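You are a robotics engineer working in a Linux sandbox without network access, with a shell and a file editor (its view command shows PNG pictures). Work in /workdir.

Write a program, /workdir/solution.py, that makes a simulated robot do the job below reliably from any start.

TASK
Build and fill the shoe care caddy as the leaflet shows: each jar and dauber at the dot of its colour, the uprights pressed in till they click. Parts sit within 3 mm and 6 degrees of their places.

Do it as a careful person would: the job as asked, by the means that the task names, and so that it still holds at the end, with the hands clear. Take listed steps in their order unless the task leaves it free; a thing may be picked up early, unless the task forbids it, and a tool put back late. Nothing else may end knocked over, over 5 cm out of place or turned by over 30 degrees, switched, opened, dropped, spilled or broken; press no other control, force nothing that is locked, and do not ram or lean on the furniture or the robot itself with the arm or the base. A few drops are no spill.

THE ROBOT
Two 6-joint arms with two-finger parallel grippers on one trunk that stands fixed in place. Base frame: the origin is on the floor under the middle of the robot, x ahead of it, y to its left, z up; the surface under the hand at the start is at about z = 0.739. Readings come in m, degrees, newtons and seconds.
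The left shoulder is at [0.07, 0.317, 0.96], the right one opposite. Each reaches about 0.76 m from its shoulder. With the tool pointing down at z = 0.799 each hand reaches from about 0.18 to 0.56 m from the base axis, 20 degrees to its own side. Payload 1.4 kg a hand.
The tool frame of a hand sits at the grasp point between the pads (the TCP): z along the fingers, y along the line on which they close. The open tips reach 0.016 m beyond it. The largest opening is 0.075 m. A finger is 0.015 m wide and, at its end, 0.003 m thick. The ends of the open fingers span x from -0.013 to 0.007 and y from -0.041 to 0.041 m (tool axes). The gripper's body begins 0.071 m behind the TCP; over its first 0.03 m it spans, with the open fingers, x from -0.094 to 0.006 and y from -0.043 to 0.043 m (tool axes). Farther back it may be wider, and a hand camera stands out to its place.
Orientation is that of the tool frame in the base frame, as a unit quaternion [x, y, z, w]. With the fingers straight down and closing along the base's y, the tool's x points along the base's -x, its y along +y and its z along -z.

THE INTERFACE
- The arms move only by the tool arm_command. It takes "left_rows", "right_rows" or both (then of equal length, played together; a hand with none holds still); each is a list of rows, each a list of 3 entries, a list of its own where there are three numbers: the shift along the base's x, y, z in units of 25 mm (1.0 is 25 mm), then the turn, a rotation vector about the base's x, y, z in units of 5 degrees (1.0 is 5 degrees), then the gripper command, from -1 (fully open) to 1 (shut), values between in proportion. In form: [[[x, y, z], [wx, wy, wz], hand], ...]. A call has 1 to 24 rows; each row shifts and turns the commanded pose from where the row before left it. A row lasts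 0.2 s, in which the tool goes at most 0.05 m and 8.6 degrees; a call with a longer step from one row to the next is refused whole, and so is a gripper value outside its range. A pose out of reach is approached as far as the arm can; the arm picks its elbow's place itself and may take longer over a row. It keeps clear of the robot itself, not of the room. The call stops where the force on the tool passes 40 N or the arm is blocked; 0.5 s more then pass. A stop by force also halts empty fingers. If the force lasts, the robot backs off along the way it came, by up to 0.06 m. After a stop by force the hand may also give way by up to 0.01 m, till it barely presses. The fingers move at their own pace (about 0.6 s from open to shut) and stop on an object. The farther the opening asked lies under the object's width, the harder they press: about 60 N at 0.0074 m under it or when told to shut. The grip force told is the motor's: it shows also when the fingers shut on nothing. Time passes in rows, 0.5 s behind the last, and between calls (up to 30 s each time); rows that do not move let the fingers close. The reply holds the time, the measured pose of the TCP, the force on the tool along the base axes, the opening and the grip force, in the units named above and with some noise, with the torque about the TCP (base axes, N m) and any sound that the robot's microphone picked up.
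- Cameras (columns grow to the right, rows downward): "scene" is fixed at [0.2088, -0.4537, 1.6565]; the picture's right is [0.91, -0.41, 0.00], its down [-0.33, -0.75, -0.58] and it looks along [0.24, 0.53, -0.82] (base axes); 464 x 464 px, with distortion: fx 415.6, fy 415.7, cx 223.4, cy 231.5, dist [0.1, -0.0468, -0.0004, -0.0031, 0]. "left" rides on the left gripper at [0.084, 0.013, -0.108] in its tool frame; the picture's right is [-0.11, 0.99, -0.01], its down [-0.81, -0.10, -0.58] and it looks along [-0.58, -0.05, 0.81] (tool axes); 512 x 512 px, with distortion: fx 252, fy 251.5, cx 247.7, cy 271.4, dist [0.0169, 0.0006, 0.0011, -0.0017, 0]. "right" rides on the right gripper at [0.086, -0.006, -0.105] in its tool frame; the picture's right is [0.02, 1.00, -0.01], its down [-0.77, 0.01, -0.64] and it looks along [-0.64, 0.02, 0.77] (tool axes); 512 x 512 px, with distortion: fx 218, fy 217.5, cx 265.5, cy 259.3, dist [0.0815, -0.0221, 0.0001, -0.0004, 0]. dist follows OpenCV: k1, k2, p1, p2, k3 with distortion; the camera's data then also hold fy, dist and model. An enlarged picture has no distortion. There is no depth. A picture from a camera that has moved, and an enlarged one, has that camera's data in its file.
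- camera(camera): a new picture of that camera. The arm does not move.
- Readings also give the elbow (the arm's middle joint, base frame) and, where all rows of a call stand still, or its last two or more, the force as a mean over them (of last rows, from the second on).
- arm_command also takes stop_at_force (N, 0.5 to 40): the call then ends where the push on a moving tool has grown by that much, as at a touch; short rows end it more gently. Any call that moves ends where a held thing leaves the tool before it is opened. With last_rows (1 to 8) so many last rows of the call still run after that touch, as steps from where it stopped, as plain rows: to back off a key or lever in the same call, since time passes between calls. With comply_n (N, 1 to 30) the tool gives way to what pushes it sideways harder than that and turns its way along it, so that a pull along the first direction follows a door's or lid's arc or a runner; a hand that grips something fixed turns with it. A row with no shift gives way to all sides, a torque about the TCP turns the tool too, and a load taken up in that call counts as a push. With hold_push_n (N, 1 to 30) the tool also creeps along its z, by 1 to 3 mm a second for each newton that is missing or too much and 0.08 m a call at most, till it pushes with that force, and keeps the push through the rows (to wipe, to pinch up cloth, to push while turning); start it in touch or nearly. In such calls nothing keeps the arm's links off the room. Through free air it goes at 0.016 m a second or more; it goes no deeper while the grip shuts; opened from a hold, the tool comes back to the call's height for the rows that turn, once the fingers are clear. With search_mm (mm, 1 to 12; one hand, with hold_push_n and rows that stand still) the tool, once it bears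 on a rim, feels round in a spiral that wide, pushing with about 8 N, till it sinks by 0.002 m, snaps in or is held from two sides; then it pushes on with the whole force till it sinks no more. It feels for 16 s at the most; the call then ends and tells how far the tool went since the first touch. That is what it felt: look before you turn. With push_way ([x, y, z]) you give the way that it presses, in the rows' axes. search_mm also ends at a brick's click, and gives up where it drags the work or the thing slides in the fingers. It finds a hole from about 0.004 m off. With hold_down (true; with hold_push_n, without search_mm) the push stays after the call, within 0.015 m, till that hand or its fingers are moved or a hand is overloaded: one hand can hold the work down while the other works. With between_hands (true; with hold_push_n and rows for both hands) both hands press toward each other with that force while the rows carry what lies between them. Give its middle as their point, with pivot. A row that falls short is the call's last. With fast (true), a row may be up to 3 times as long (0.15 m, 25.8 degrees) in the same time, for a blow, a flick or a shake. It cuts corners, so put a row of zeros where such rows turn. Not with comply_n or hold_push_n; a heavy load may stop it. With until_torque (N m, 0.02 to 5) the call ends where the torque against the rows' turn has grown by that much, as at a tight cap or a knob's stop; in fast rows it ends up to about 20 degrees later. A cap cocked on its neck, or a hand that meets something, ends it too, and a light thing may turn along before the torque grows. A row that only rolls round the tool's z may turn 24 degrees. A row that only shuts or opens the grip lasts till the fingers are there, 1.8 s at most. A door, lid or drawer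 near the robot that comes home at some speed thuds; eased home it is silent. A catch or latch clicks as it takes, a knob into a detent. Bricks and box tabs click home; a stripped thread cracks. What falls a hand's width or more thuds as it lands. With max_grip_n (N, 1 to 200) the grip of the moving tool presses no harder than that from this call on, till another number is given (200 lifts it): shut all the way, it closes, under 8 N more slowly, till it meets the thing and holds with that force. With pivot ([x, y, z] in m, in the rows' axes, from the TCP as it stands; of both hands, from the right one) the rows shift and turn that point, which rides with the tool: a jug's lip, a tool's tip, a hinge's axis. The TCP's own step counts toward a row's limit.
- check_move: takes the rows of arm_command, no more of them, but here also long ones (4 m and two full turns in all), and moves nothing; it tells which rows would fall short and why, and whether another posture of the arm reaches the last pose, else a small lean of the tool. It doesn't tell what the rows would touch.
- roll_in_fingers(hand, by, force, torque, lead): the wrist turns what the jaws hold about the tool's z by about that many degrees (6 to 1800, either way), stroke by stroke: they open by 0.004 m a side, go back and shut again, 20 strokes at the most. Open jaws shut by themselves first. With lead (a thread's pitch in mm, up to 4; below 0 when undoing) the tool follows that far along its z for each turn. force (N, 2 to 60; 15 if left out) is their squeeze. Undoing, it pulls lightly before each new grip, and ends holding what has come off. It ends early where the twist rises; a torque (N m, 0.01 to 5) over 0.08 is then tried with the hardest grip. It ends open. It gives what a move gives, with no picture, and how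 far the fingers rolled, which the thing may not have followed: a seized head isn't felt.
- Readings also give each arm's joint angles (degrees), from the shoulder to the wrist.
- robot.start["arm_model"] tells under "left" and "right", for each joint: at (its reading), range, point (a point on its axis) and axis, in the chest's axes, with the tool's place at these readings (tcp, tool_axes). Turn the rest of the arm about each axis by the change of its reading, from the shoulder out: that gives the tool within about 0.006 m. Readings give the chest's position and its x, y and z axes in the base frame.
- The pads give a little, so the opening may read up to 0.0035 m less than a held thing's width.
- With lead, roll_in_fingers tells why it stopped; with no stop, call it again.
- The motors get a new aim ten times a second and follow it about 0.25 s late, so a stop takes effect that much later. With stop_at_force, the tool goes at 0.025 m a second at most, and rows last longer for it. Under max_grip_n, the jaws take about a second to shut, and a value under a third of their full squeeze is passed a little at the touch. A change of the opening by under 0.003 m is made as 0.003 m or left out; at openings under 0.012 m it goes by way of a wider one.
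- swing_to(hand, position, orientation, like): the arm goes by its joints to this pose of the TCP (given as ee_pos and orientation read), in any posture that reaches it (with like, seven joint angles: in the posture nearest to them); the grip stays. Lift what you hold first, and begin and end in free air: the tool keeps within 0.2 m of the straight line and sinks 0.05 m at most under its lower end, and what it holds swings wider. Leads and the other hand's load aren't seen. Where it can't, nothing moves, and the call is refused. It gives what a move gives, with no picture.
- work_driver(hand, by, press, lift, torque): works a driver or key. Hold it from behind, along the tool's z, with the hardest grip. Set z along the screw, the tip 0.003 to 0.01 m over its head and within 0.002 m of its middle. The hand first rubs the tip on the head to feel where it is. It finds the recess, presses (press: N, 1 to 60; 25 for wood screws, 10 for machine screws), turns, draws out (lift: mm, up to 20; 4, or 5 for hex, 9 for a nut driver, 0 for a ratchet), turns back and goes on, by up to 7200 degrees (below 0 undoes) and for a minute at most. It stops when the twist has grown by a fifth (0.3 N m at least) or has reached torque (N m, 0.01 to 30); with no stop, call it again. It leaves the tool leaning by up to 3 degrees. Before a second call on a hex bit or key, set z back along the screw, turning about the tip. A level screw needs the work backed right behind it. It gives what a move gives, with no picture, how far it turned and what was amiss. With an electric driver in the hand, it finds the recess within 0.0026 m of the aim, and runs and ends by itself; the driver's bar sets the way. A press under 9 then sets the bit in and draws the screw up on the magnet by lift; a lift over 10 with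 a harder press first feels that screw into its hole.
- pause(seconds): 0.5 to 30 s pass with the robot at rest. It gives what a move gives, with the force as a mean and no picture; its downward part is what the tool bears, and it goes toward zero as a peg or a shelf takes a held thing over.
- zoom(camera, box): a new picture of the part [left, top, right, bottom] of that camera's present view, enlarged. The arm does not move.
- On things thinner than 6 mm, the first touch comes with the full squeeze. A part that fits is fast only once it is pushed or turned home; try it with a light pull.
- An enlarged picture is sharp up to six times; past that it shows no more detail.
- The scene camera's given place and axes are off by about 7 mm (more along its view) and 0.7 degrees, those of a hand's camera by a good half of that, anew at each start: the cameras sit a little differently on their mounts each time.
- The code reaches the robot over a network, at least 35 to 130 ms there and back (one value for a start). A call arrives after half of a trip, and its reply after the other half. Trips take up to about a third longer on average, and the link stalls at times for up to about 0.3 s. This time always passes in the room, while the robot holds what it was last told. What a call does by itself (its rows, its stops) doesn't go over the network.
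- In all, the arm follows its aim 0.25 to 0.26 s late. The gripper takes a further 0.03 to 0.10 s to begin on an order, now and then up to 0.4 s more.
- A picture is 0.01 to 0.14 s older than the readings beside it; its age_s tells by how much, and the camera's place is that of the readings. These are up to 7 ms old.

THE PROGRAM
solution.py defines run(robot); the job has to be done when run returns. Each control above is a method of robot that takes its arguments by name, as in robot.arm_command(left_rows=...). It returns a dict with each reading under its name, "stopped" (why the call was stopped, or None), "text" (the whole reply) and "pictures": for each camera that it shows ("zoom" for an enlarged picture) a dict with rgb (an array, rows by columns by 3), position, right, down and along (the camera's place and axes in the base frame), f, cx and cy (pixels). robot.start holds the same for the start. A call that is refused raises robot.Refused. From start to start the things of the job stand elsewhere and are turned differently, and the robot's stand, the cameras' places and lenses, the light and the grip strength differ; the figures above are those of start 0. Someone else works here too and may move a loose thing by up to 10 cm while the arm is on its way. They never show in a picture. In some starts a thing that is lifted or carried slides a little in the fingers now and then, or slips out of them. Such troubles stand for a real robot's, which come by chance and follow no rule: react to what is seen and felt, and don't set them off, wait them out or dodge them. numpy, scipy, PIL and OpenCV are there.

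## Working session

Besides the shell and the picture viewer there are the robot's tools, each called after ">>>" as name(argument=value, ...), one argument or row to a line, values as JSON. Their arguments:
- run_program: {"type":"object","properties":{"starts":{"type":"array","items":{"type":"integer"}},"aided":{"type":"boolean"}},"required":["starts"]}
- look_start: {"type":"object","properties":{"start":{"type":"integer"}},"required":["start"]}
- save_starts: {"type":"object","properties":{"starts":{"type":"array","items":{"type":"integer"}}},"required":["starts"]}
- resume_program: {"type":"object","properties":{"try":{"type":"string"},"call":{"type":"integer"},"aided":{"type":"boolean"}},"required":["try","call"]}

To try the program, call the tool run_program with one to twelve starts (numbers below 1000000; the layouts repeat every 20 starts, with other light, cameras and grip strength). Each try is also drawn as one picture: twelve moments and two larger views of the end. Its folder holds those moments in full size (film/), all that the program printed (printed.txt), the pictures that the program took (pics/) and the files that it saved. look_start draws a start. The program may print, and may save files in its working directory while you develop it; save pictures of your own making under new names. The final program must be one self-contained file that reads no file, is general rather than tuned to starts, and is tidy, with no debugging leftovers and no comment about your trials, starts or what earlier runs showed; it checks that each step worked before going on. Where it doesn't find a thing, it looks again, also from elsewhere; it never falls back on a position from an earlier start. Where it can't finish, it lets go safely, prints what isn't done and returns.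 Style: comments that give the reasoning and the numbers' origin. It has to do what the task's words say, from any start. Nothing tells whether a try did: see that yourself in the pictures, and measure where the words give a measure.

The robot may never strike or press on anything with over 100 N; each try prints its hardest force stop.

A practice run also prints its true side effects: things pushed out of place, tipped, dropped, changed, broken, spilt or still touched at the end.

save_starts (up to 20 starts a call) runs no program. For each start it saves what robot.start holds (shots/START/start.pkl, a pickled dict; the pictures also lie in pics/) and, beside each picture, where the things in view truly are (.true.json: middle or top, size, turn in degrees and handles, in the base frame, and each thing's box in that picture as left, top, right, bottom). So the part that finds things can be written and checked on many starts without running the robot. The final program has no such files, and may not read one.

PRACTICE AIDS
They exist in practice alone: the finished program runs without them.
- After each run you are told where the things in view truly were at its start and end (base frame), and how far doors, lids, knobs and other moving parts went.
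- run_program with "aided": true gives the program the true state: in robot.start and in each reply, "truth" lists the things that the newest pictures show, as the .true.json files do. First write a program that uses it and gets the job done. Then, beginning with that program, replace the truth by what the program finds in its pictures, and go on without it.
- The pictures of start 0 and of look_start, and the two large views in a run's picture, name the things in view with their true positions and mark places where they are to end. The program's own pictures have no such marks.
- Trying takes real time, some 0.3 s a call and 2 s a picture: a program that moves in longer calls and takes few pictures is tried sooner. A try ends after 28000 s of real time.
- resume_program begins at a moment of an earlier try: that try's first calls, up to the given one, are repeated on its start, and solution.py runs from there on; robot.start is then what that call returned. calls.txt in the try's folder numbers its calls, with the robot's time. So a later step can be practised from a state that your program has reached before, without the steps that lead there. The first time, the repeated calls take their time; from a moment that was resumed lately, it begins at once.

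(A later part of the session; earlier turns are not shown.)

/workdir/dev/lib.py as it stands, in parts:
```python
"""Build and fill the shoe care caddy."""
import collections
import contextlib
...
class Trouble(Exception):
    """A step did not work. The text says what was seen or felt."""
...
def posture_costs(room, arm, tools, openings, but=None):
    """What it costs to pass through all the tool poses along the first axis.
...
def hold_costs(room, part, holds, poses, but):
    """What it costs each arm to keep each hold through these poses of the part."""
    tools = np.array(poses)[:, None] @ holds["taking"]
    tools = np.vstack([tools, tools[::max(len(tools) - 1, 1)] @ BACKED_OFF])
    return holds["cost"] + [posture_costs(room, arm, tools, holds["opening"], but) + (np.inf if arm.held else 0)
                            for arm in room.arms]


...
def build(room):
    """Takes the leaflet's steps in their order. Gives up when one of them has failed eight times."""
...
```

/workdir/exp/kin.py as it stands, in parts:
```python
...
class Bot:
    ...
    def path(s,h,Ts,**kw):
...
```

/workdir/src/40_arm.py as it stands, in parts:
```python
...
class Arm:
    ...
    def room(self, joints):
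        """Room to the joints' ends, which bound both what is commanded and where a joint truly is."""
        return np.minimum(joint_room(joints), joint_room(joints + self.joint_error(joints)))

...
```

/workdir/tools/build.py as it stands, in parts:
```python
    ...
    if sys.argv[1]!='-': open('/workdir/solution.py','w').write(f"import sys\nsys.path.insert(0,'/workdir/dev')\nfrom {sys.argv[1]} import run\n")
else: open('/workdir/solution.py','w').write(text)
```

```bash
cd /workdir && cat src/40_arm.py src/55_calibrate.py
```

```text
# ------------------------------------------------------------------------------------------------
# The arms. Axes, lengths and ranges are those of robot.start["arm_model"], with the angles counted
# from the posture that has the upper arm upright and the forearm and the hand straight ahead.
# ------------------------------------------------------------------------------------------------
JOINT_AXES = (Z, Y, Y, Y, Z, X)
JOINT_STEPS = ((0, 0, 0), (0.02, 0, 0), (0, 0, 0.264), (0.245, 0, 0.06), (0.074, 0, 0),
               (0.0353, 0, 0))
WRIST_TO_TOOL = shift((0.131, 0, -0.044)) @ spin(Y, 90 * DEG)
JOINT_LOW = np.array([-148, -88, -68, -88, -88, -118]) * DEG    # at -76 the elbow is straight
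JOINT_HIGH = np.array([148, 118, 85, 88, 88, 118]) * DEG
# N m per radian: the force readings against the joints' give when the tool bears on something.
JOINT_STIFFNESS = np.array([80.0, 80.0, 80.0, 10.0, 10.0, 10.0])
# What the calibration finds: the joints' offsets, their give under the arm's own weight (per N m,
# behind the motors' readings), the pose of the arm's foot and that of the camera on its bracket.
# The usual values and their spreads come from fitting this model to measured camera poses.
OFFSETS, GIVE, FOOT, BRACKET = slice(0, 6), slice(6, 10), slice(10, 16), slice(16, 22)
USUAL_CALIBRATION = np.r_[np.zeros(6), 0.05, 0.05, 0.35, 0.85, 0, 0, 0, 0, -0.8, np.zeros(7)] * DEG
CALIBRATION_SPREAD = np.r_[np.array([0.8, 0.8, 0.8, 3, 2, 3, 0.03, 0.05, 0.3, 0.3]) * DEG,
                           spread((9, 2, 2), (0.25, 0.6, 0.01)), spread(4, 0.4)]


def finger_balls():
    """Balls (x, y, z, radius) that fill one finger, in the tool's frame with the pad on y = 0."""
    # Height along the tool, back edge and thickness in mm, from a side view of the finger.
    outline = ((14.5, -6, 3), (8, -11, 4.5), (0, -17, 6), (-10, -25, 9), (-21, -35, 13),
               (-33, -48, 17), (-46, -72, 21), (-60, -92, 24))
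    return np.array([(x, thick / 2, z, thick / 2) for z, back, thick in outline
                     for x in np.linspace(back + thick / 2, 6.5 - thick / 2,
                                          int((6.5 - back) / max(thick, 6.5)) + 1)]) * MM


FINGER_BALLS = finger_balls()
# The gripper's body as the robot's description gives it, its motor and the camera's stalk.
HAND_BALLS = np.vstack([grid((-80, -56, -32, -8), (-28, 0, 28), [-80], [20]),
                        grid([-44], [0], (-112, -140, -166), [35]),
                        grid((10, 30, 50, 70), [0], [-120], [9])]) * MM
# By the joint whose frame they ride on: upper arm, forearm, wrist motor.
LINK_BALLS = {1: grid([0], [0], (50, 105, 160, 215, 264), [48]) * MM,
              2: np.array([(50, 0, 50, 48), (100, 0, 60, 44), (150, 0, 60, 44), (200, 0, 60, 44),
                           (245, 0, 60, 46)]) * MM,
              3: np.array([(30, 0, 35, 42), (74, 0, 62, 42)]) * MM}
FINGER_COUNT = 2 * len(FINGER_BALLS)
HAND_COUNT = FINGER_COUNT + len(HAND_BALLS) + 1


def joint_frames(foot, joints):
    """The frames of the six joints and of the tool."""
    frame, frames = foot, []
    for index, (axis, step) in enumerate(zip(JOINT_AXES, JOINT_STEPS)):
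        frame = frame @ shift(step) @ spin(axis, joints[..., index])
        frames.append(frame)
    return frames + [frame @ WRIST_TO_TOOL]


def solve_joints(foot, tool):
    """The joints for a tool pose, elbow up. Out of reach, the elbow comes out beyond its range."""
    wrist = inverse(foot) @ tool @ inverse(shift(JOINT_STEPS[5]) @ WRIST_TO_TOOL)
    x, y, z = np.moveaxis(wrist[..., :3, 3], -1, 0)
    swing = np.arctan2(y, x)
    turn = spin(Z, -swing) @ wrist
    pitch = np.arctan2(-turn[..., Z, X], turn[..., X, X])
    out = np.hypot(x, y) - JOINT_STEPS[1][X] - JOINT_STEPS[4][X] * np.cos(pitch)
    up = z + JOINT_STEPS[4][X] * np.sin(pitch)
    upper, fore = length(np.array(JOINT_STEPS[2:4]))
    bend = np.arccos(np.clip((out ** 2 + up ** 2 - upper ** 2 - fore ** 2) / (2 * upper * fore), -1, 1))
    lean = np.arctan2(out, up) - np.arctan2(fore * np.sin(bend), upper + fore * np.cos(bend))
    elbow = bend - np.arctan2(JOINT_STEPS[3][X], JOINT_STEPS[3][Z])
    return np.stack([swing, lean, elbow, pitch - lean - elbow,
                     np.arcsin(np.clip(turn[..., Y, X], -1, 1)),
                     np.arctan2(-turn[..., Y, Z], turn[..., Y, Y])], -1)


def joint_room(joints):
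    """How far the joint nearest to an end of its range is from it."""
    return np.minimum(joints - JOINT_LOW, JOINT_HIGH - joints).min(-1)


def weight_torques(joints):
    """N m on the second to fifth joint, for estimated link masses of 1.5, 1, 0.8 and 0.7 kg."""
    lean, fore, pitch = np.moveaxis(np.cumsum(joints[..., 1:4], -1), -1, 0)
    wrist = (1 + 0.5 * np.cos(joints[..., 4])) * np.cos(pitch) + 0.2 * np.sin(pitch)
    elbow = wrist + 4.8 * np.cos(fore) + 1.4 * np.sin(fore)
    return np.stack([elbow + 8.4 * np.sin(lean), elbow, wrist,
                     -0.5 * np.sin(pitch) * np.sin(joints[..., 4])], -1)


def carry_balls(frame, balls):
    centres = apply(frame, balls[..., :3])
    return np.concatenate([centres, np.broadcast_to(balls[..., 3:], centres.shape[:-1] + (1,))], -1)


class Catches:
    """Counts by ear how many of the uprights' catches hold: each snaps as it takes and pops as it frees."""

    def __init__(self):
        self.holding = 0

    def listen(self, reply):
        words = re.findall("[a-z]+", " ".join(re.findall("^heard.*", reply["text"], re.MULTILINE)))
        self.holding += words.count("snap") + words.count("click") - words.count("pop")


class Arm:
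    """One arm. Joints are as its motors read them; poses are true ones, by the calibration."""

    def __init__(self, robot, name, catches):
        self.robot, self.name, self.catches = robot, name, catches
        self.side = 1 if name == "left" else -1
        self.shoulder = np.array([0.06, 0.3 * self.side, 0.96])
        self.calibration = USUAL_CALIBRATION
        self.other = None
        self.held = None
        self.mishaps = []                   # the postures in which it was stopped or missed a part
        self.read(robot.start)
        self.aim = self.stated_tool         # the pose last commanded, which rows count from
        self.opening = WIDEST               # the opening last commanded
        picture = robot.start["pictures"][name]
        self.focal, self.centre = picture["f"], np.array([picture["cx"], picture["cy"]])
        self.picture_size = len(picture["rgb"])
        self.stated_mount = inverse(self.stated_tool) @ stated_camera(picture)

    def read(self, reply):
        angles = reply[f"{self.name}_joint angles"]
        self.joints = np.array([-self.side * angles[0], angles[1], angles[3] - 90, angles[4],
                                self.side * (angles[5] - 90), -self.side * angles[6]]) * DEG
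        self.stated_tool = shift(reply[f"{self.name}_ee_pos"])
        self.stated_tool[:3, :3] = Rotation.from_quat(reply[f"{self.name}_orientation"]).as_matrix()
        self.width = reply[f"{self.name}_grip_width"]
        self.wrench = np.array([reply[f"{self.name}_wrist_force"], reply[f"{self.name}_moment"]])

    def mishap(self, text):
        """The trouble to raise. Later plans shun this posture, so that the next try differs."""
        self.mishaps.append(self.joints)
        return Trouble(text)

    def shunned(self, joints):
        """How many mishaps there were in each posture, or near it."""
        apart = length(joints[..., None, :] - np.reshape(self.mishaps, (-1, 6)))
        return np.exp(-(apart / (25 * DEG)) ** 2).sum(-1)

    def mirrored(self, degrees):
        """Joints for this arm from angles that are written for the right one."""
        return np.asarray(degrees) * (-self.side, 1, 1, 1, -self.side, -self.side) * DEG

    @property
    def foot(self):
        return shift(self.shoulder) @ nudge(self.calibration[FOOT])

    def joint_error(self, joints):
        error = np.zeros(joints.shape) + self.calibration[OFFSETS]
        error[..., 1:5] += self.calibration[GIVE] * weight_torques(joints)
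        return error

    def frames(self, joints):
        return joint_frames(self.foot, joints + self.joint_error(joints))

    def stated(self, joints):
        """The tool's pose as the robot states it in this posture."""
        return joint_frames(shift(self.shoulder), joints)[-1]

    def joints_for(self, tool):
        true = solve_joints(self.foot, tool)
        return true - self.joint_error(true - self.calibration[OFFSETS])

    def room(self, joints):
        """Room to the joints' ends, which bound both what is commanded and where a joint truly is."""
        return np.minimum(joint_room(joints), joint_room(joints + self.joint_error(joints)))

    def correction(self, joints):
        """What turns a pose as the robot states it into the true one, in this posture."""
        return self.frames(joints)[-1] @ inverse(self.stated(joints))

    def true_camera(self, joints, stated):
        return self.correction(joints) @ stated @ nudge(self.calibration[BRACKET])

    @property
    def tool(self):
        return self.correction(self.joints) @ self.stated_tool

    @property
    def lead(self):
        """How far the command is ahead of the reading. The joints are springs, so it tells the push."""
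        return difference(self.stated_tool, self.aim)

    def pressing(self, joints, force, moment=None):
        """The pose to command so that the tool bears on something; without a moment, with its tips."""
        *frames, tool = joint_frames(shift(self.shoulder), joints)
        if moment is None:
            moment = np.cross(TIP * MM * tool[:3, Z], force)
        torques = [(np.cross((tool - frame)[:3, 3], force) + moment) @ frame[:3, axis]
                   for frame, axis in zip(frames, JOINT_AXES)]
        return self.stated(joints + torques / JOINT_STIFFNESS)

    def give_way(self, text):
        """Takes the push off the arm, and raises the trouble."""
        self.send(self.rows_to([self.stated_tool])[:24])
        raise self.mishap(text)

    @property
    def mount(self):
        return self.stated_mount @ nudge(self.calibration[BRACKET])

    def hand_balls(self, width):
        """Fingers, body and camera in the tool's frame, for one opening or for several."""
        camera = np.r_[place(self.mount, -12 * MM * UP), 15 * MM]
        balls = np.vstack([FINGER_BALLS, FINGER_BALLS * (1, -1, 1, 1), HAND_BALLS, camera])
        apart = np.zeros(balls.shape)
        apart[:FINGER_COUNT, Y] = np.sign(balls[:FINGER_COUNT, Y]) / 2
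        return balls + np.multiply.outer(width, apart)

    def balls(self, joints, width):
        """Balls that fill the hand, then the upper arm, the forearm and the wrist."""
        frames = self.frames(joints)
        return np.concatenate([carry_balls(frames[-1], self.hand_balls(width))]
                              + [carry_balls(frames[joint], balls)
                                 for joint, balls in LINK_BALLS.items()], -2)

    def load_balls(self, joints):
        return carry_balls(self.frames(joints)[-1] @ self.held.in_hand, self.held.kind.balls)

    def present_balls(self):
        """Balls that fill the arm where it is, with what it holds."""
        balls = self.balls(self.joints, self.width)
        return np.vstack([balls, self.load_balls(self.joints)]) if self.held else balls

    def rows_to(self, aims):
        """The rows that lead through these stated poses, as far as the joints go."""
        rows = []
        for aim in self.stated(np.clip(solve_joints(shift(self.shoulder), np.array(aims)),
                                       JOINT_LOW, JOINT_HIGH)):
            change = difference(self.aim, aim)
            # A little under the interface's limits for a row, 50 mm and 8.6 degrees.
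            count = int(max(length(change[:3]) / 0.045, length(change[3:]) / (8 * DEG))) + 1
            rows += [[(change[:3] / count / 0.025).tolist(), (change[3:] / count / (5 * DEG)).tolist(),
                      float(np.clip(1 - 2 * self.opening / WIDEST, -1, 1))]] * count
            self.aim = aim
        return rows

    def call(self, control, **arguments):
        try:
            reply = control(**arguments)
        except self.robot.Refused as refusal:
            self.aim = self.stated_tool
            raise self.mishap(f"the robot refused a call: {refusal}") from None
        self.catches.listen(reply)
        return reply

    def send(self, rows):
        """Returns why the robot dropped the rest of the rows, if it did."""
        reply = self.call(self.robot.arm_command, **{f"{self.name}_rows": rows})
        self.read(reply)
        self.other.read(reply)
        return reply["stopped"] or ("out of reach" in reply["text"] and "out of reach")

    def play(self, aims):
        rows = self.rows_to(aims)
        for first in range(0, len(rows), 24):
            if why := self.send(rows[first:first + 24]):
                # The command now stands somewhere short of the aim. A force beyond the joints'
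                # friction tells where; else it is about where the arm is.
                pull = -self.wrench * (length(self.wrench[0]) > 15)
                self.aim = self.pressing(self.joints, *pull)
                self.give_way(f"the {self.name} arm was stopped: {why}")

    def sweep(self, postures):
        """Goes through these postures along straight lines in joint space."""
        steps = joint_steps([self.joints, *postures], (3 if self.held else 5) * DEG)
        # Half a step at each end eases the soft joints into and out of the move.
        steps = np.vstack([steps[:2].mean(0), steps[1:-1], steps[-2:].mean(0), steps[-1]])
        self.play(self.stated(steps))
        # In free air the reading ends within 8 mm of the command. If it does not, the robot has
        # trimmed a command at the end of its reach, which it does without a word.
        if self.apart(self.stated_tool, self.aim) > 11 * MM:
            self.aim = self.stated_tool

    def glide(self, tool, step=8 * MM, share=1.0, rows=1):
        """Goes straight to a pose, or a share of the way, by at most a step in each row.

        The command keeps the lead that it has over the reading. That makes up for sag and friction,
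        so each repeat comes closer.
        """
        change = share * difference(self.stated_tool, self.stated(self.joints_for(tool)))
        rows = max(int(max(length(change[:3]) / step, length(change[3:]) / (4 * DEG))) + 1, rows)
        self.play([advance(self.aim, change * (row + 1) / rows) for row in range(rows)])

    @staticmethod
    def apart(tool, other):
        """How far two tool poses are apart; a turn counts as it does 50 mm from its axis."""
        return length(difference(tool, other) * (1, 1, 1, 0.05, 0.05, 0.05))

    def correct(self, tool):
        """The joints stick and then slip, so a small correction overshoots unless it is slow and short."""
        self.glide(tool, share=1.0 if self.apart(self.tool, tool) > 5 * MM else 0.6, rows=3)

    def settle(self, tool, tolerance=0.8 * MM):
        """Gets to a pose through free air: within the tolerance, or twice that if it keeps hunting."""
        free_lead = self.lead
        for allowed in np.linspace(1, 2, 9) * tolerance:
            if self.apart(self.tool, tool) < allowed:
                break
            self.correct(tool)
            # When the joints reverse, friction alone may change the lead by 20 mm, or read as 7 N.
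            if length((self.lead - free_lead)[:3]) > 20 * MM and length(self.wrench[0]) > 9:
                self.give_way(f"something holds the {self.name} hand back")

    def set_jaws(self, opening):
        self.opening = min(opening, WIDEST)
        self.play([self.aim])

    def zoom(self, middle, half):
        half = int(np.clip(half, self.picture_size / 12, self.picture_size / 2))
        column, row = np.clip(middle, half, self.picture_size - half).astype(int).tolist()
        reply = self.call(self.robot.zoom, camera=self.name,
                          box=[column - half, row - half, column + half, row + half])
        return View(reply["pictures"]["zoom"], self)

    def look_at(self, points, margin):
        """A picture just wide enough for these points and a margin (m) round them."""
        local = apply(inverse(self.tool @ self.mount), points)
        depth = np.maximum(local[:, 2:], 0.03)
        pixels = np.vstack([(local[:, :2] + side * margin) / depth for side in (-1, 1)])
        pixels = np.clip(pixels * self.focal + self.centre, 0, self.picture_size)
        return self.zoom((pixels.min(0) + pixels.max(0)) / 2, np.ptp(pixels, axis=0).max() / 2)

    def look_round(self):
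        """The two upper corners of the camera's view, enlarged; the gripper fills the rest."""
        return [self.zoom((column, 0), 0.29 * self.picture_size) for column in (0, self.picture_size)]


def joint_steps(postures, step):
    """The postures with more in between, so that no joint turns by more than a step."""
    legs = [np.linspace(start, end, int(np.abs(end - start).max() / step) + 2)[1:]
            for start, end in zip(postures, postures[1:])]
    return np.vstack([postures[0], *legs])
# ------------------------------------------------------------------------------------------------
# Calibration. The readings are off by degrees, so each hand first looks at the box from many
# postures. That gives the arms' errors, the kit's scale, the table's height and the box's place.
# ------------------------------------------------------------------------------------------------
def tint(rgb):
    """Red and blue against green, as logarithms: shade changes them little."""
    logs = np.log(np.asarray(rgb, np.float32) + 4)
    return logs[..., ::2] - logs[..., 1:2]


def lookouts(room, arm, count=3000):
    """Random postures that keep the hand above everything, with the camera's pose in each."""
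    joints = arm.mirrored(RANDOM.uniform((-80, -25, -55, 45, -40, -110),
                                              (75, 45, 25, 84, 40, 110), (count, 6)))
    balls = arm.balls(joints, arm.width)
    joints = joints[(balls[..., Z] - balls[..., 3]).min(1) > room.table + TALLEST + 0.02]
    joints = joints[room.clearance(arm, joints, arm.width) > 20 * MM]
    return joints, arm.frames(joints)[-1] @ arm.mount


def in_clear_view(arm, cameras, points):
    """Which points each camera pose has in the part of its view that the gripper leaves free."""
    local = apply(inverse(cameras), points)
    across, down = np.moveaxis(local[..., :2] / np.maximum(local[..., 2:], MM), -1, 0)
    edge = 0.43 * arm.picture_size / arm.focal
    return (np.abs(across) < edge) & (down > -edge) & (down < np.minimum(np.abs(across) - 0.2, 0.1))


def go_and_view(room, arm, points, but=(), eyes=(), other=None):
    """Takes a hand to a close and free view of the points, from another side than the given eyes.

    other is a stack of the other arm's balls in the postures that it is about to take; the first
    one is to be seen past.
    """
    target = points.mean(0)
    nearest = 0.19 + length(points - target).max() / 2
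    bearing, zenith, roll, up, aside = RANDOM.uniform(
        (0, 20, 0, 15, -25), (360, 65, 360, 38, 25), (30000, 5)).T * DEG
    distance = RANDOM.uniform(nearest, 0.55, len(bearing))
    cameras = (shift(target) @ spin(Z, bearing) @ spin(Y, np.pi - zenith) @ shift(-distance[:, None] * UP)
               @ spin(Z, roll) @ spin(Y, aside) @ spin(X, -up))
    joints = arm.joints_for(cameras @ inverse(arm.mount))
    rays = unit(cameras[:, :3, 3] - target)
    # Near, slanting, at an angle to the other eyes, and with the wrist not far from straight.
    worth = np.sin(zenith) ** 0.5 / distance / (1 + length(joints[:, 4:] * (0.6, 0.3)) ** 2)
    for eye in eyes:
        worth *= length(np.cross(rays, unit(eye - target)))
    if other is None:
        other = arm.other.present_balls()[None]
    index = np.flatnonzero(arm.room(joints) > 6 * DEG)
    index = index[room.gap_to_room(arm.balls(joints[index], arm.opening)) > 25 * MM][:600]
    index = index[room.clearance(arm, joints[index], arm.opening, np.vstack(other)) > 22 * MM]
    hiding = room.obstacles(but)
    shown = [np.mean(in_clear_view(arm, camera, points) & in_sight(camera[:3, 3], points, other[0], hiding))
             for camera in cameras[index]]
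    room.travel_to_best(arm, joints[index], worth[index] * np.square(shown))


def fit_box(room, view, pose, sigma, tolerance):
    """Fits the camera to the box. Returns the match, the camera in the box's frame, its spread."""
    camera = view.pose
    for _ in range(2):
        link = Link(camera, sigma)
        sights = [Sight(view, room.box.shape, link, [Link(pose, spread(1e-3, 1e-3))])]
        information = fit(sights, tolerance)
        camera, tolerance = link.pose, 2 * MM
    # The outline of half a box is 400 pixels long at the least, which makes over 120 points.
    quality = match(sights) * (len(sights[0].points) > 120)
    return quality, inverse(pose) @ camera, np.linalg.inv(information)[:6, :6]


def box_guesses(room, view):
    """Poses for the box where wood colour fills its outline and ends there, best first."""
    red, blue = np.moveaxis(tint(view.rgb), -1, 0)
    plan = np.moveaxis(np.indices((61, 61)) - 30, 0, -1) * 3 * CELL
    found = []
    # The cameras' colour casts differ, so several limits for "yellow enough" are tried.
    for limit in (0.2, 0.35, 0.5, 0.7, 0.9):
        wood = np.float32((red - blue > limit) & (red > 0))
        wood = onto_map(view, wood, room.table + BOX_HEIGHT * MM, cv2.INTER_LINEAR)[::3, ::3]
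        for turn in spin(Z, np.arange(0, 180, 5) * DEG):
            away = (np.abs(plan @ turn[:2, :2]) / MM - np.divide((BOX_LENGTH, BOX_WIDTH), 2)).max(-1)
            inside, around = away < 0, (away > 10) & (away < 30)
            scores = cv2.filter2D(wood, -1, inside / inside.sum() - around / around.sum())
            best = cheapest(-scores)
            found.append((scores[best], shift((*CELL_PLACES[::3, ::3][best], room.table)) @ turn))
    guesses = []
    for score, pose in sorted(found, key=lambda guess: -guess[0]):
        if score > 0.4 and all(length((pose - other)[:3, 3]) > 0.02 for other in guesses):
            guesses.append(pose)
    return guesses


def spot_box(room, view):
    """The box's pose as this view has it, or None."""
    for pose in box_guesses(room, view)[:3]:
        # The outline fits either way round, to about 0.6; the holes and the dots add 0.2 to one way.
        ways, matches = (np.eye(4), END_FOR_END), np.zeros(2)
        for attempt, way in itertools.product(range(10), range(2)):
            start = pose @ ways[way] @ strays(1, spread((8, 8, 0), (0, 0, 3)) * (attempt > 0))[0]
            edges, camera, _ = fit_box(room, view, start, spread(40, 6), RANDOM.uniform(4, 12) * MM)
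            if edges > matches.max():
                pose = view.pose @ inverse(camera) @ ways[way]
            matches[way] = max(matches[way], edges)
        if matches.max() > max(FOUND, matches.min() + 0.1):
            return pose @ ways[matches.argmax()]
    return None


def find_box(room, arm, hint):
    """Looks towards the hint, then at ever wider places round it, till the hand sees the box."""
    joints, cameras = lookouts(room, arm)
    target = hint
    for attempt in range(14):
        around = circle(target, 0.2)
        downward = unit(cameras[:, :3, 3] - target)[:, Z]
        room.travel_to_best(arm, joints, in_clear_view(arm, cameras, around).mean(1) + downward
                            + RANDOM.uniform(0, 0.1, len(joints)))
        view = arm.zoom(arm.centre, arm.picture_size)
        pose = spot_box(room, view)
        if pose is not None:
            return pose
        guesses = box_guesses(room, view)
        target = (guesses[0][:3, 3] if guesses and attempt % 2 == 0 else
                  hint + RANDOM.uniform(-1, 1, 3) * (0.15, 0.35, 0))
    raise Trouble(f"the {arm.name} hand's camera does not find the box")


def solve_calibration(room, records):
    """Fits the arms' errors and the box to the records. Returns each record's miss in sigmas."""
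    count = len(CALIBRATION_SPREAD)

    def misses(values):
        room.box.pose = shift(values[:3]) @ spin(Z, values[3])
        room.scale = values[4]
        for arm, errors in zip(room.arms, values[5:].reshape(2, count)):
            arm.calibration = USUAL_CALIBRATION + errors * CALIBRATION_SPREAD
        rows = []
        for view, in_box, weights in records:
            # A picture cannot tell a large box from a near one, so the camera's distance scales.
            seen = room.box.pose @ shift((room.scale - 1) * in_box[:3, 3]) @ in_box
            expected = view.arm.true_camera(view.postures[0][1], view.stated_pose)
            rows.append(weights @ twist(inverse(seen) @ expected))
        return np.concatenate([*rows, values[5:], [(room.scale - 1) / 0.05, (values[Z] - 0.739) / 0.01]])

    start = np.r_[room.box.pose[:3, 3], heading(room.box.pose), room.scale,
                  np.ravel([(arm.calibration - USUAL_CALIBRATION) / CALIBRATION_SPREAD for arm in room.arms])]
    left_over = misses(least_squares(misses, start, x_scale="jac", max_nfev=8).x)
    return length(left_over[:6 * len(records)].reshape(-1, 6))


def calibrate(room, views_per_arm=10):
    """Calibrates both arms on the box. Returns the wide views that were taken on the way."""
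    records, views = [], []
    room.box = Thing("box", box_shape(1.0))
    for arm in room.arms:
        arm.calibration = USUAL_CALIBRATION
    for arm in room.arms:
        hint = np.array([0.42, 0, room.table]) if room.box.pose is None else room.box.pose[:3, 3]
        seen = find_box(room, arm, hint)
        if room.box.pose is None:
            room.box.pose = shift((*seen[:2, 3], room.table)) @ spin(Z, heading(seen))
        visited, wanted = [], len(records) + views_per_arm
        while len(records) < wanted:
            if len(visited) > 2 * views_per_arm:
                raise Trouble("the box is not where it was first seen")
            visited.append(arm.joints)
            view = arm.look_at(apply(seen, room.box.shape.corners), 0.02)
            quality, in_box, doubt = fit_box(room, view, seen, spread(30, 5), 10 * MM)
            if quality < 0.65 and (seen := spot_box(room, view)) is not None:
                quality, in_box, doubt = fit_box(room, view, seen, spread(30, 5), 2 * MM)
            if quality > 0.65:
                # Play in the gears, which no calibration takes up, adds to the picture's doubt.
                doubt = doubt + np.diag(spread(0.5, 0.12) ** 2)
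                records.append((view, in_box, np.linalg.cholesky(np.linalg.inv(doubt)).T))
                if solve_calibration(room, records).max() > 10:
                    raise Trouble("the views of the box do not agree")
            views += arm.look_round()

            # Next comes the posture least like those so far, of those that show most of the box.
            joints, cameras = lookouts(room, arm)
            shown = in_clear_view(arm, cameras, room.box.corners).mean(1)
            unlike = length((joints[:, None] - visited) * (1, 1, 1, 1.5, 1.5, 0.6)).min(1)
            near = length(cameras[:, :3, 3] - room.box.middle) < 0.6
            if len(records) < wanted:
                room.travel_to_best(arm, joints, unlike * np.minimum(shown, 0.9) ** 4 * (0.2 + near))
            # The model has the nominal size, so it shows as the true box does from nearer or farther.
            eye = (arm.tool @ arm.mount)[:3, 3]
            seen = shift((eye - room.box.pose[:3, 3]) * (1 - 1 / room.scale)) @ room.box.pose
        room.park(arm)
    room.table = room.box.pose[Z, 3]
    room.box.shape = box_shape(room.scale)
    for view in views:
        view.relocate()
    return views


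def survey(room, views, count):
    """Adds wide views of the table round the box, each of what has been seen least so far."""
    spots = grid(np.arange(0.05, 0.86, 0.04), np.arange(-0.8, 0.81, 0.04), [room.table + 0.02])
    reach = np.minimum(*[length((spots - arm.shoulder)[:, :2]) for arm in room.arms])
    spots = spots[(length(spots - room.box.middle) < 0.7) & (reach < 0.8)
                  & (beyond(room.table_edges, spots) < 0.12) & (room.stand.distance(spots) > 0.04)]

    def detail(arm, cameras):
        rays = cameras[:, None, :3, 3] - spots
        return in_clear_view(arm, cameras, spots) * unit(rays)[..., Z] * (0.4 / length(rays)) ** 2

    def unhidden(cameras):
        return np.array([in_sight(eye, spots, np.zeros((0, 4)), room.things()) for eye in cameras[:, :3, 3]])

    seen, counted = np.zeros(len(spots)), 0
    for arm in room.free_arms():
        room.park(arm.other)
        for _ in range(count):
            for view in views[counted::2]:
                seen += (detail(view.arm, view.pose[None]) * unhidden(view.pose[None]))[0]
            counted = len(views)
            joints, cameras = lookouts(room, arm)
            best = np.argsort(np.sqrt(detail(arm, cameras)) @ np.exp(-seen))[-60:]
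            gains = np.sqrt(detail(arm, cameras[best]) * unhidden(cameras[best])) @ np.exp(-seen)
            room.travel_to_best(arm, joints[best], gains)
            views += arm.look_round()
    return views
```

```bash
cd /workdir && cat > tmp/e.py <<'E'
import sys; sys.path.insert(0,'tools'); from ed import *
sub('55','''(-80, -25, -55, 45, -40, -110),
                                              (75''','''(-80, -25, -55, 45, -40, -110),
                                         (75''')
sub('65','''    return holds["cost"] + [posture_costs(room, arm, tools, holds["opening"], but) + (np.inf if arm.held else 0)
                            for arm in room.arms]
''','''    return holds["cost"] + [posture_costs(room, arm, tools, holds["opening"], but)
                            + (np.inf if arm.held else 0) for arm in room.arms]
''')
sub('00','''"""Build and fill the shoe care caddy."""
''','''"""Builds and fills the shoe care caddy.

The leaflet's order is: long divider, short dividers, brush and jars, daubers, uprights, bar, pegs.
Jars and daubers go to the dots of their colours, which are read from the box.

The fits leave about half a millimetre, while the arms' readings are off by millimetres and degrees.
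So everything is measured with the hands' cameras, by fitting the edges of the kit's known shapes:

1. Both arms are calibrated on the box, which also gives the table's height and the kit's scale.
2. The table is surveyed for the parts, for what is in the way and for walls.
3. The box is slid to where both hands reach all of its seats, and far parts are drawn near.
4. Each part is taken with a grip that also suits its seat, by way of the table if need be. It goes
   in by small steps while both cameras measure it against the box, and once more when it is let go.
   The uprights are pressed ever harder till their catches are heard.

A step that fails raises Trouble. The hands then get clear, everything is looked at anew, and the
work goes on from how things are found.

Poses are 4 x 4 matrices in the base frame. Lengths are in metres and angles in radians, but the
kit's shapes and the spreads of errors are written in millimetres and degrees.
"""
''')
sub('tools/build.py','''else: open('/workdir/solution.py','w').write(text)''','''else: open('/workdir/solution.py','w').write(__import__('re').sub(r'(?m)^ *print\\("[A-Z]{3}.*\\n','',text))''')
E
python tmp/e.py && python tools/build.py && grep -n 'print(' solution.py && awk 'length>110' solution.py | wc -l && wc solution.py && python -c "import solution" && cat src/10_geometry.py src/20_shapes.py src/25_kit.py
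```

```text
2983:                print("An upright was pressed home three times, but it may have left its catch again.")
3017:            print(f"Trouble: {trouble}.")
3032:            print(f"Trouble: {trouble}.")
3040:    print(f"Not done: {', '.join(missing)}." if missing else "The caddy is built and filled.")
0
  3040  19440 156634 solution.py
# ------------------------------------------------------------------------------------------------
# Poses are 4 x 4 matrices in metres and radians. Most helpers also take whole stacks of them.
# ------------------------------------------------------------------------------------------------
MM = 0.001
DEG = np.pi / 180
X, Y, Z = 0, 1, 2
UP = np.array([0.0, 0.0, 1.0])
RANDOM = np.random.default_rng(0)
inverse = np.linalg.inv


def length(vectors):
    return np.linalg.norm(vectors, axis=-1)


def unit(vectors):
    return vectors / (length(vectors)[..., None] + 1e-12)


def shift(step):
    step = np.asarray(step, float)
    pose = np.tile(np.eye(4), step.shape[:-1] + (1, 1))
    pose[..., :3, 3] = step
    return pose


def spin(axis, angle):
    angle = np.asarray(angle, float)
    pose = np.tile(np.eye(4), angle.shape + (1, 1))
    u, v = (axis + 1) % 3, (axis + 2) % 3
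    pose[..., u, u] = pose[..., v, v] = np.cos(angle)
    pose[..., v, u] = np.sin(angle)
    pose[..., u, v] = -np.sin(angle)
    return pose


def strays(count, sigma):
    """Random poses round the origin, with these six standard deviations."""
    changes = RANDOM.normal(size=(count, 6)) * sigma
    poses = shift(changes[:, :3])
    poses[:, :3, :3] = Rotation.from_rotvec(changes[:, 3:]).as_matrix()
    return poses


def place(pose, point):
    """One point, carried by a pose or by each pose of a stack."""
    return pose[..., :3, :3] @ np.asarray(point, float) + pose[..., :3, 3]


def apply(pose, points):
    """A list of points, carried by a pose or by each pose of a stack."""
    return points @ np.swapaxes(pose[..., :3, :3], -1, -2) + pose[..., None, :3, 3]


def nudge(change):
    """The pose for six numbers: a shift and a rotation vector."""
    pose = shift(change[:3])
    pose[:3, :3] = cv2.Rodrigues(np.array(change[3:], float))[0]
    return pose


def twist(pose):
    """The six numbers of a pose; undoes nudge."""
    return np.r_[pose[:3, 3], Rotation.from_matrix(pose[:3, :3]).as_rotvec()]


def difference(start, end):
    """Shift and turn from one pose to another, along the base's axes."""
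    return np.r_[end[:3, 3] - start[:3, 3], twist(end @ inverse(start))[3:]]


def advance(pose, change):
    """A pose shifted, and turned about its own origin, along the base's axes; undoes difference."""
    return shift(pose[:3, 3]) @ nudge(change) @ shift(-pose[:3, 3]) @ pose


def heading(pose):
    return np.arctan2(pose[..., Y, X], pose[..., X, X])


def spread(millimetres, degrees):
    """Six standard deviations from one or three for the shift and one or three for the turn."""
    return np.r_[np.ones(3) * millimetres * MM, np.ones(3) * degrees * DEG]


def grid(*axes):
    """All combinations of the given values, one in each row."""
    return np.array(list(itertools.product(*axes)), float)
# ------------------------------------------------------------------------------------------------
# Shapes: convex pieces to test clearance and lines of sight, and edges to match with pictures.
# ------------------------------------------------------------------------------------------------
# A piece is bounded along these directions: exact for a block, a twelve-sided prism for a cylinder.
BOUNDS = np.vstack([spin(Z, np.arange(6) * 30 * DEG)[:, :3, X], UP])
EDGE_STEP = 1.5 * MM


class Piece:
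    """A part of a shape, in mm. An edge is its two ends and the normals of its two faces."""

    def __init__(self, solids, edges):
        self.solids = solids
        self.edges = np.array(edges, float)
        self.paint = "wood"

    def fuzzy(self):
        """Bristles show edges all over, which would match any pose; so this piece gets none."""
        self.edges = self.edges[:0]
        return self

    def painted(self, paint):
        self.paint = paint
        return self


def blocks(added, removed=()):
    """Blocks (x0, x1, y0, y1, z0, z1), less those removed, with the creases that result."""
    spans = np.sort(np.array([*added, *removed], float).reshape(-1, 3, 2), axis=2)
    cuts = [np.unique(spans[:, axis].round(6)) for axis in (X, Y, Z)]
    middles = np.stack(np.meshgrid(*[(c[1:] + c[:-1]) / 2 for c in cuts], indexing="ij"), -1)
    filled = np.zeros(middles.shape[:3], bool)
    for index, span in enumerate(spans):
        filled[((middles > span[:, 0]) & (middles < span[:, 1])).all(-1)] = index < len(added)

    # A grid line is a crease where the four cells round it do not make a flat face.
    edges = []
    for axis, u, v in ((X, Y, Z), (Y, X, Z), (Z, X, Y)):
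        cells = np.pad(np.moveaxis(filled, axis, -1), 1).astype(int)
        crease = cells[1:, 1:] + cells[:-1, :-1] != cells[1:, :-1] + cells[:-1, 1:]
        change = np.diff(crease.astype(int))
        for (i, j, first), (_, _, last) in zip(np.argwhere(change > 0), np.argwhere(change < 0)):
            edge = np.zeros((4, 3))
            edge[:2, axis] = cuts[axis][[first, last]]
            edge[:2, u], edge[:2, v] = cuts[u][i], cuts[v][j]
            edges.append(edge)

    # Cover the filled cells with few blocks, each grown as far as it will go.
    solids, uncovered = [], filled.copy()
    while uncovered.any():
        low = np.argwhere(uncovered)[0]
        high = low + 1
        for axis, (end, step) in itertools.product((Z, X, Y), ((high, 1), (low, -1))):
            while (0 <= end[axis] <= filled.shape[axis]
                   and filled[tuple(map(slice, low, high))].all()):
                end[axis] += step
            end[axis] -= step
        uncovered[tuple(map(slice, low, high))] = False
        solids.append(grid(*[c[[a, b]] for c, a, b in zip(cuts, low, high)]))
    return Piece(solids, edges)


def convex(points):
    hull = ConvexHull(points)
    normals = hull.equations[:, :3]
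    edges = [[*points[np.delete(hull.simplices[face], corner)], normals[face], normals[other]]
             for (face, corner), other in np.ndenumerate(hull.neighbors)
             if other > face and normals[face] @ normals[other] < 0.9999]
    return Piece([points[hull.vertices]], edges)


def circle(centre, radius, axis=Z):
    return centre + radius * spin(axis, np.arange(32) * np.pi / 16)[:, :3, (axis + 1) % 3]


def turned(*profile):
    """A convex body turned about z, from its (radius, height) pairs."""
    return convex(np.vstack([circle(height * UP, radius) for radius, height in profile]))


def ring(centre, radius, axis=Z):
    """The rim of a hole or of a painted dot."""
    points = circle(centre, radius, axis)
    return Piece([], np.stack([points, np.roll(points, 1, 0), 0 * points, 0 * points], 1))


class Shape:
    """Pieces joined and brought to metres at the scale of this kit."""

    def __init__(self, scale, *pieces):
        self.solids = [solid * scale * MM for piece in pieces for solid in piece.solids]
        self.paints = [piece.paint for piece in pieces for _ in piece.solids]
        self.slabs = np.array([np.sort(solid @ BOUNDS.T, axis=0)[[0, -1]] for solid in self.solids])
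        self.corners = np.vstack(self.solids)
        self.size = np.ptp(self.corners, axis=0)
        self.middle = self.corners.min(0) + self.size / 2
        self.radius = length(self.corners - self.middle).max()
        self.arms = np.sqrt(self.size @ self.size - self.size ** 2) / 2     # its reach from each axis

        edges = np.vstack([piece.edges for piece in pieces])
        starts, runs = edges[:, 0] * scale * MM, (edges[:, 1] - edges[:, 0]) * scale * MM
        counts = np.ceil(length(runs) / EDGE_STEP).astype(int)
        edge = np.repeat(np.arange(len(edges)), counts)
        along = np.concatenate([(np.arange(count) + 0.5) / count for count in counts])
        self.points = starts[edge] + along[:, None] * runs[edge]
        self.steps = (runs / counts[:, None])[edge]
        self.normals = edges[edge, 2:]
        # Faces that meet at under 50 degrees belong to a curve, which shows only as an outline.
        self.sharp = self.normals.prod(1).sum(1) < np.cos(50 * DEG)
        first_solid = np.cumsum([0] + [len(piece.solids) for piece in pieces[:-1]])
        owner = np.repeat(first_solid, [len(piece.edges) for piece in pieces])[edge]
        self.owner = np.where(self.normals.any((1, 2)), owner, -1)

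    def distances(self, points):
        """How far each point is outside each solid at least; negative inside."""
        reach = (points @ BOUNDS.T)[..., None, :]
        return np.maximum(self.slabs[:, 0] - reach, reach - self.slabs[:, 1]).max(-1)

    def crossed(self, eye, points, margin):
        """For each point and solid, whether the line from the point to the eye runs through it."""
        start = (points @ BOUNDS.T)[:, None]
        run = BOUNDS @ eye - start + 1e-12
        near = (self.slabs[:, 0] - margin - start) / run
        far = (self.slabs[:, 1] + margin - start) / run
        enter, leave = np.minimum(near, far).max(-1), np.maximum(near, far).min(-1)
        return (leave > np.maximum(enter, 0)) & (enter < 1)

    def edges_seen_from(self, eye):
        """Indices of the edge points that show from this place in the shape's own frame."""
        facing = np.einsum("nkj,nj->nk", self.normals, eye - self.points) >= 0
        index = np.flatnonzero(np.where(self.sharp, facing.any(1), facing[:, 0] != facing[:, 1]))
        crossed = self.crossed(eye, self.points[index], -0.1 * MM)
        # A round piece lies inside its own prism; its normals have already told what shows of it.
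        crossed &= self.owner[index, None] != np.arange(len(self.solids))
        return index[~crossed.any(1)]
# ------------------------------------------------------------------------------------------------
# The kit, in mm as measured in enlarged pictures, for a box 277.5 mm long. All parts of a kit share
# one scale, which the calibration finds. The box's frame lies under its middle, with x along it and
# y towards the thick wall. Each part's frame lies at the end that goes in first, with z out of it.
# ------------------------------------------------------------------------------------------------
BOX_LENGTH, BOX_WIDTH, BOX_HEIGHT, BOX_FLOOR = 277.5, 161.8, 36.0, 7.8
SPINE_Y = -8.0                      # the line of the long divider, the uprights and the bar
SHORT_X, MORTISE_X = 33.7, 121.0
DOT_X = (-67.45, 0.0, 67.45)        # the jars' dots and the daubers' holes
JAR_Y, BRUSH_Y, DAUBER_Y = -41.1, 24.8, 67.9
SMALL_DOT_OFFSET = 16.1             # from a dauber's hole to its dot, along x


def box_shape(scale):
    inside = (BOX_FLOOR, BOX_HEIGHT)
    hollows = [(-98.7, 98.7, -70.9, 55.1, *inside),
               (-103.55, 103.55, SPINE_Y - 3.15, SPINE_Y + 3.15, *inside)]
    for side in (-1, 1):
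        hollows += [(side * SHORT_X - 3.15, side * SHORT_X + 3.15, -75.7, -70.9, *inside),
                    (side * MORTISE_X - 8.3, side * MORTISE_X + 8.3,
                     SPINE_Y - 20.4, SPINE_Y + 20.4, *inside)]
    body = (-BOX_LENGTH / 2, BOX_LENGTH / 2, -BOX_WIDTH / 2, BOX_WIDTH / 2, 0, BOX_HEIGHT)
    marks = [mark for x in DOT_X for mark in (
        ring((x, DAUBER_Y, BOX_HEIGHT), 5.3),
        ring((x + SMALL_DOT_OFFSET, DAUBER_Y, BOX_HEIGHT), 5.2),
        ring((x, JAR_Y, BOX_FLOOR), 11.65))]
    wood = blocks([body], hollows)
    # The contact shadow blurs the edges that lie on the table, so they are left out.
    wood.edges = wood.edges[wood.edges[:, :2, Z].any(1)]
    return Shape(scale, wood, *marks)


DIVIDER_THICKNESS, DIVIDER_HEIGHT = 4.7, 28.0
SHORT_SLOT_Y = 29.2                 # the slot of a short divider, from its middle
SHOULDER, PEG_HOLE, UPRIGHT_HEIGHT = 114.7, 136.2, 149.9
BAR_WIDTH, BAR_THICKNESS = 35.8, 16.0
PEG_SHAFT = 41.1
PEG_TIP_Y = 21.7                    # beyond the spine; the head is then 1.5 mm short of the bar
RACK_FLOOR = 4.7                    # parts in a rack stand this far above the table
CREAMS = ("red", "brown", "black")
ON_FACE, ON_SIDE, UPSIDE_DOWN = spin(Y, 90 * DEG), spin(X, 90 * DEG), spin(X, 180 * DEG)
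END_FOR_END = spin(Z, 180 * DEG)
FLIPS = np.array([np.eye(4), UPSIDE_DOWN, END_FOR_END, UPSIDE_DOWN @ END_FOR_END])


def plank(along_x, along_y, low, high, x=0.0, y=0.0):
    return (x - along_x / 2, x + along_x / 2, y - along_y / 2, y + along_y / 2, low, high)


def brush_back():
    """A plank with rounded edges. Its corners come with radii of 12 to 16 mm, so it gets the mean."""
    outlines = []
    for inset, height in ((3, 23.5), (0.9, 24.4), (0, 26.5), (0, 41.9), (1, 44.3), (3.4, 45.3)):
        corner = apply(spin(Z, np.pi / 32), circle(height * UP, 13.8 - inset))
        outlines.append(corner + np.sign(corner) * (77.9, 9.1, 0))
    return convex(np.vstack(outlines))


# Shut jaws square what they hold, so a hand that comes in rolled has another pose on it afterwards.
GRIP = np.dtype([("taking", float, (4, 4)), ("holding", float, (4, 4)), ("width", float),
                 ("opening", float), ("cost", float)])
WIDEST = 0.075
PAD, TIP = 8.0, 16.0                # the middle of the pads' ends and the tips, beyond the TCP


def pinches(points, width, yaws=(0,), leans=np.linspace(-60, 60, 17), rolls=(0,), depth=PAD, past=0.0,
            gap=7.0, cost=0.0, scale=1.0, axes=np.eye(4)):
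    """Tool poses in a part's frame that close on these points, along y of the axes at a yaw of 0.

    The tool leans about the closing line and rolls across it. The first point is the best one. A round
    thing squirts out of the tips of leaning fingers, so these reach past its middle, by so many mm when
    they lie level. Each open jaw leaves the gap, and more if it is rolled.
    """
    index, *angles = grid(range(len(points)), yaws, rolls, leans).T
    yaw, roll, lean = np.array(angles) * DEG
    grips = np.zeros(len(index), GRIP)
    for stage, angle in (("taking", roll), ("holding", 0)):
        grips[stage] = (shift(np.array(points)[index.astype(int)] * scale * MM) @ axes @ spin(Z, yaw)
                        @ shift(np.outer(np.sin(lean), (-past * MM, 0, 0)))
                        @ spin(X, angle) @ spin(Y, np.pi + lean) @ shift(-depth * MM * UP))
    grips["width"] = width * scale * MM
    grips["opening"] = (width > 0) * np.minimum((width * scale + 2 * gap + 20 * np.abs(roll)) * MM, WIDEST)
    grips["cost"] = (cost + length(np.subtract(points, points[0]))[index.astype(int)] / 40
                     + (width > 0) * (roll / (24 * DEG)) ** 2)
    return grips


class Kind:
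    """What parts of one kind share. Lengths are given in mm at the nominal scale.

    turns: how many turns about z leave it as it was; laid_out: its pose over the table at first;
    fallen: the other ways in which it can lie; rack: the height of its rack; grips: to carry it;
    holds: to slide it on the table or to press it down; rescues: to lift it however it has fallen;
    entry: how far it goes into its seat; play: how far off the middle it may be and still go in;
    flips: the half turns after which it looks different.
    """

    def __init__(self, name, scale, shape, turns, grips, entry=BOX_HEIGHT - BOX_FLOOR, play=2.0,
                 laid_out=np.eye(4), fallen=(), rack=0.0, holds=(), rescues=(), flips=FLIPS):
        self.name, self.shape, self.flips = name, shape, flips
        self.turns = spin(Z, np.arange(turns) * 2 * np.pi / turns)
        self.grips, self.holds, self.rescues = (np.concatenate([np.zeros(0, GRIP), *each])
                                                for each in (grips, holds, rescues))
        self.entry, self.play, self.rack = np.array([entry, play, rack]) * scale * MM
        self.guided = play < 2
        self.rests = [shift((scale - 1) * laid_out[:3, 3]) @ laid_out]
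        self.rests += [shift(-apply(turn, shape.corners)[:, Z].min() * UP) @ turn for turn in fallen]
        self.on_table = self.rests[1:] if rack else self.rests
        # Small balls along its edges stand for it while it is moved.
        index = np.unique(np.rint(shape.points / (10 * MM)), axis=0, return_index=True)[1]
        self.balls = np.c_[shape.points[index], np.full(len(index), 2 * MM)]


def kinds_of_parts(scale):
    pinch = functools.partial(pinches, scale=scale)
    # Shut fingertips that bear on a flat top draw a thing near that the jaws cannot reach round.
    bear_on = functools.partial(pinch, width=0, yaws=range(0, 180, 30), leans=range(-42, 43, 7),
                                rolls=range(-72, 73, 12), depth=TIP)
    level, racked = np.eye(4), shift(RACK_FLOOR * MM * UP)
    on_head = spin(X, 87 * DEG)         # a stick with a head lies on both, a little off level
    kinds = {}

    def all_round(axis, width, *points, **more):
        """Pinches that close along this axis, from every side, with wide jaws and with narrow ones."""
        return np.concatenate([pinch(grid(*points), width, (0, 180), range(0, 360, 15),
                                     gap=gap, cost=(7 - gap) / 2,
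                                     axes=(spin(Z, 90 * DEG), level, ON_SIDE)[axis], **more)
                               for gap in (7, 3)])

    def add(name, pieces, **facts):
        kinds[name] = Kind(name, scale, Shape(scale, *pieces), **facts)

    kinds["box"] = Kind("box", scale, box_shape(scale), turns=1, grips=[], holds=[
        pinch([(x, DAUBER_Y, 22) for x in (-20, 30)], 25.8, (0, 180)),
        pinch([(x, -75.9, 22) for x in (0, -60, 60)], 10, (0, 180)),
        pinch([(x, y, 22) for x in (-118.7, 118.7) for y in (28, -44)], 40, (90, 270))])
    add("long divider",
        [blocks([plank(204.9, DIVIDER_THICKNESS, 0, DIVIDER_HEIGHT)],
                [plank(6.2, DIVIDER_THICKNESS, 13.5, DIVIDER_HEIGHT, x=x) for x in (-SHORT_X, SHORT_X)])],
        turns=2, play=0.8, laid_out=racked, rack=15, fallen=[level, ON_SIDE],
        grips=[pinch([(x, 0, 21) for x in (0, -55, 55)], DIVIDER_THICKNESS)],
        rescues=[all_round(Y, DIVIDER_THICKNESS, (0, -55, 55, -92, 92), [0], (7, 21)),
                 all_round(Z, DIVIDER_HEIGHT, (0, -55, 55, -90, 90), [0], [14], depth=14.5)])
    add("short divider",
        [blocks([plank(DIVIDER_THICKNESS, 75.6, 0, DIVIDER_HEIGHT)],
                [plank(DIVIDER_THICKNESS, 6.2, 0, 14.5, y=SHORT_SLOT_Y)])],
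        turns=1, play=0.75, laid_out=racked, rack=15, fallen=[level, ON_FACE],
        grips=[pinch([(0, y, 21) for y in (0, -18, 18)], DIVIDER_THICKNESS, (90, 270))],
        rescues=[all_round(X, DIVIDER_THICKNESS, [0], (-31, 31), (7, 21)),
                 all_round(Z, DIVIDER_HEIGHT, [0], (-29, -20, 20, 30), [14], depth=14.5)])
    add("brush",
        [blocks([plank(171, 38, 0, 24)]).painted("black"), brush_back().painted("dark wood")],
        turns=2, fallen=[spin(X, 82 * DEG), UPSIDE_DOWN],
        grips=[pinch([(x, 0, 39.5) for x in (0, -20, 20)], 45.8)],
        holds=[pinch([(x, 0, 34) for x in (40, 70)], 45.8, (0, 180), range(-70, 71, 7), range(-24, 25, 12),
                     depth=11)],
        rescues=[all_round(Y, 45.8, (-40, 40), [0], [35]), all_round(Y, 38, (-40, 40), [0], [9]),
                 all_round(Z, 45.3, (-40, 40), (-12, 12), [22.6])])
    add("jar",
        [turned((23.3, 0), (24.7, 1.5), (24.7, 5.1)).painted("cream"),
         turned((24.7, 5.1), (24.7, 23.5)).painted(None),
         turned((24.7, 23.5), (24.7, 43.7), (23.8, 45)).painted("cream")],
        turns=24, fallen=[ON_SIDE, UPSIDE_DOWN],
        grips=[pinch([(0, 0, 38)], 50, past=4), pinch([(0, 0, 38)], 50, past=2, gap=3.5, cost=1.5)],
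        holds=[pinch([(0, 0, z) for z in (32, 37)], 50, leans=[*range(-74, -46, 3), *range(-40, 50, 10)],
                     rolls=range(-48, 49, 12), past=past, gap=gap, cost=(4 - past) ** 2 / 7 + (7 - gap) / 2)
               for past in (4, 0, -3) for gap in (7, 3)],
        rescues=[all_round(Y, 50, [0], [0], (7, 20), past=3), all_round(Z, 45, (0, 15), [0], [22.5])])
    add("dauber",
        [turned((4.2, 0), (5, 1.2), (5, 60.8)),
         turned((6, 60.8), (12.5, 66.4), (12.5, 80.6)).painted("cream"),
         turned((10.6, 80.6), (10.3, 97.8)).painted("cream").fuzzy()],
        turns=24, play=0.8, laid_out=racked, rack=26, fallen=[on_head],
        grips=[pinch([(0, 0, 72)], 25, past=3)], rescues=[all_round(Y, 10, [0], [0], (30, 10), depth=11)])
    add("upright",
        [blocks([plank(15.7, 39.7, 0, SHOULDER), plank(15.7, 19.7, SHOULDER, UPRIGHT_HEIGHT)]),
         *[ring((0, y, PEG_HOLE), 4.3, Y) for y in (-9.85, 9.85)]],
        turns=2, play=0.5, laid_out=racked, rack=26, fallen=[level, ON_FACE, ON_SIDE],
        grips=[pinch([(0, 0, 125)], 15.7, [90]), pinch([(0, 0, 130)], 19.7, cost=0.2)],
        holds=[pinch([(0, 0, 143.5)], 15.7, [90])],
        rescues=[all_round(X, 15.7, [0], (-10, 10), (70, 25)),
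                 all_round(Y, 39.7, [0], [0], (70, 25), depth=11)])
    add("bar",
        [blocks([plank(285.6, BAR_WIDTH, 0, BAR_THICKNESS)],
                [plank(17.3, 21.2, 0, BAR_THICKNESS, x=x) for x in (-MORTISE_X, MORTISE_X)])],
        turns=2, entry=UPRIGHT_HEIGHT - SHOULDER, play=0.75, fallen=[ON_SIDE], flips=FLIPS[:1],
        grips=[pinch([(x, 0, 11) for x in (0, -25, 25)], BAR_WIDTH),
               pinch([(x, 0, 15.5) for x in (0, -25, 25)], BAR_WIDTH, rolls=(-14, 0, 14), cost=1.7)],
        holds=[bear_on([(0, 0, BAR_THICKNESS)]), bear_on([(80, 0, BAR_THICKNESS)], cost=0.5)],
        rescues=[all_round(Y, BAR_WIDTH, (-35, 35, -80, 80), [0], [8], depth=11),
                 all_round(Z, BAR_THICKNESS, (-35, 35, -80, 80), (-9, 9), [8])])
    add("peg",
        [turned((2.6, 0), (4, 4.1), (4, PEG_SHAFT)),
         turned((8, PEG_SHAFT), (8, 55.3), (6.6, 56.7)).painted("blue")],
        turns=24, entry=31.5, play=1.2, laid_out=shift(11.8 * MM * UP) @ ON_SIDE, rack=6,
        fallen=[on_head, UPSIDE_DOWN], grips=[pinch([(0, 0, 50)], 16, leans=range(-126, 127, 7), depth=11)],
        rescues=[all_round(Y, 8, [0], [0], [9], depth=13)])
    return kinds
```

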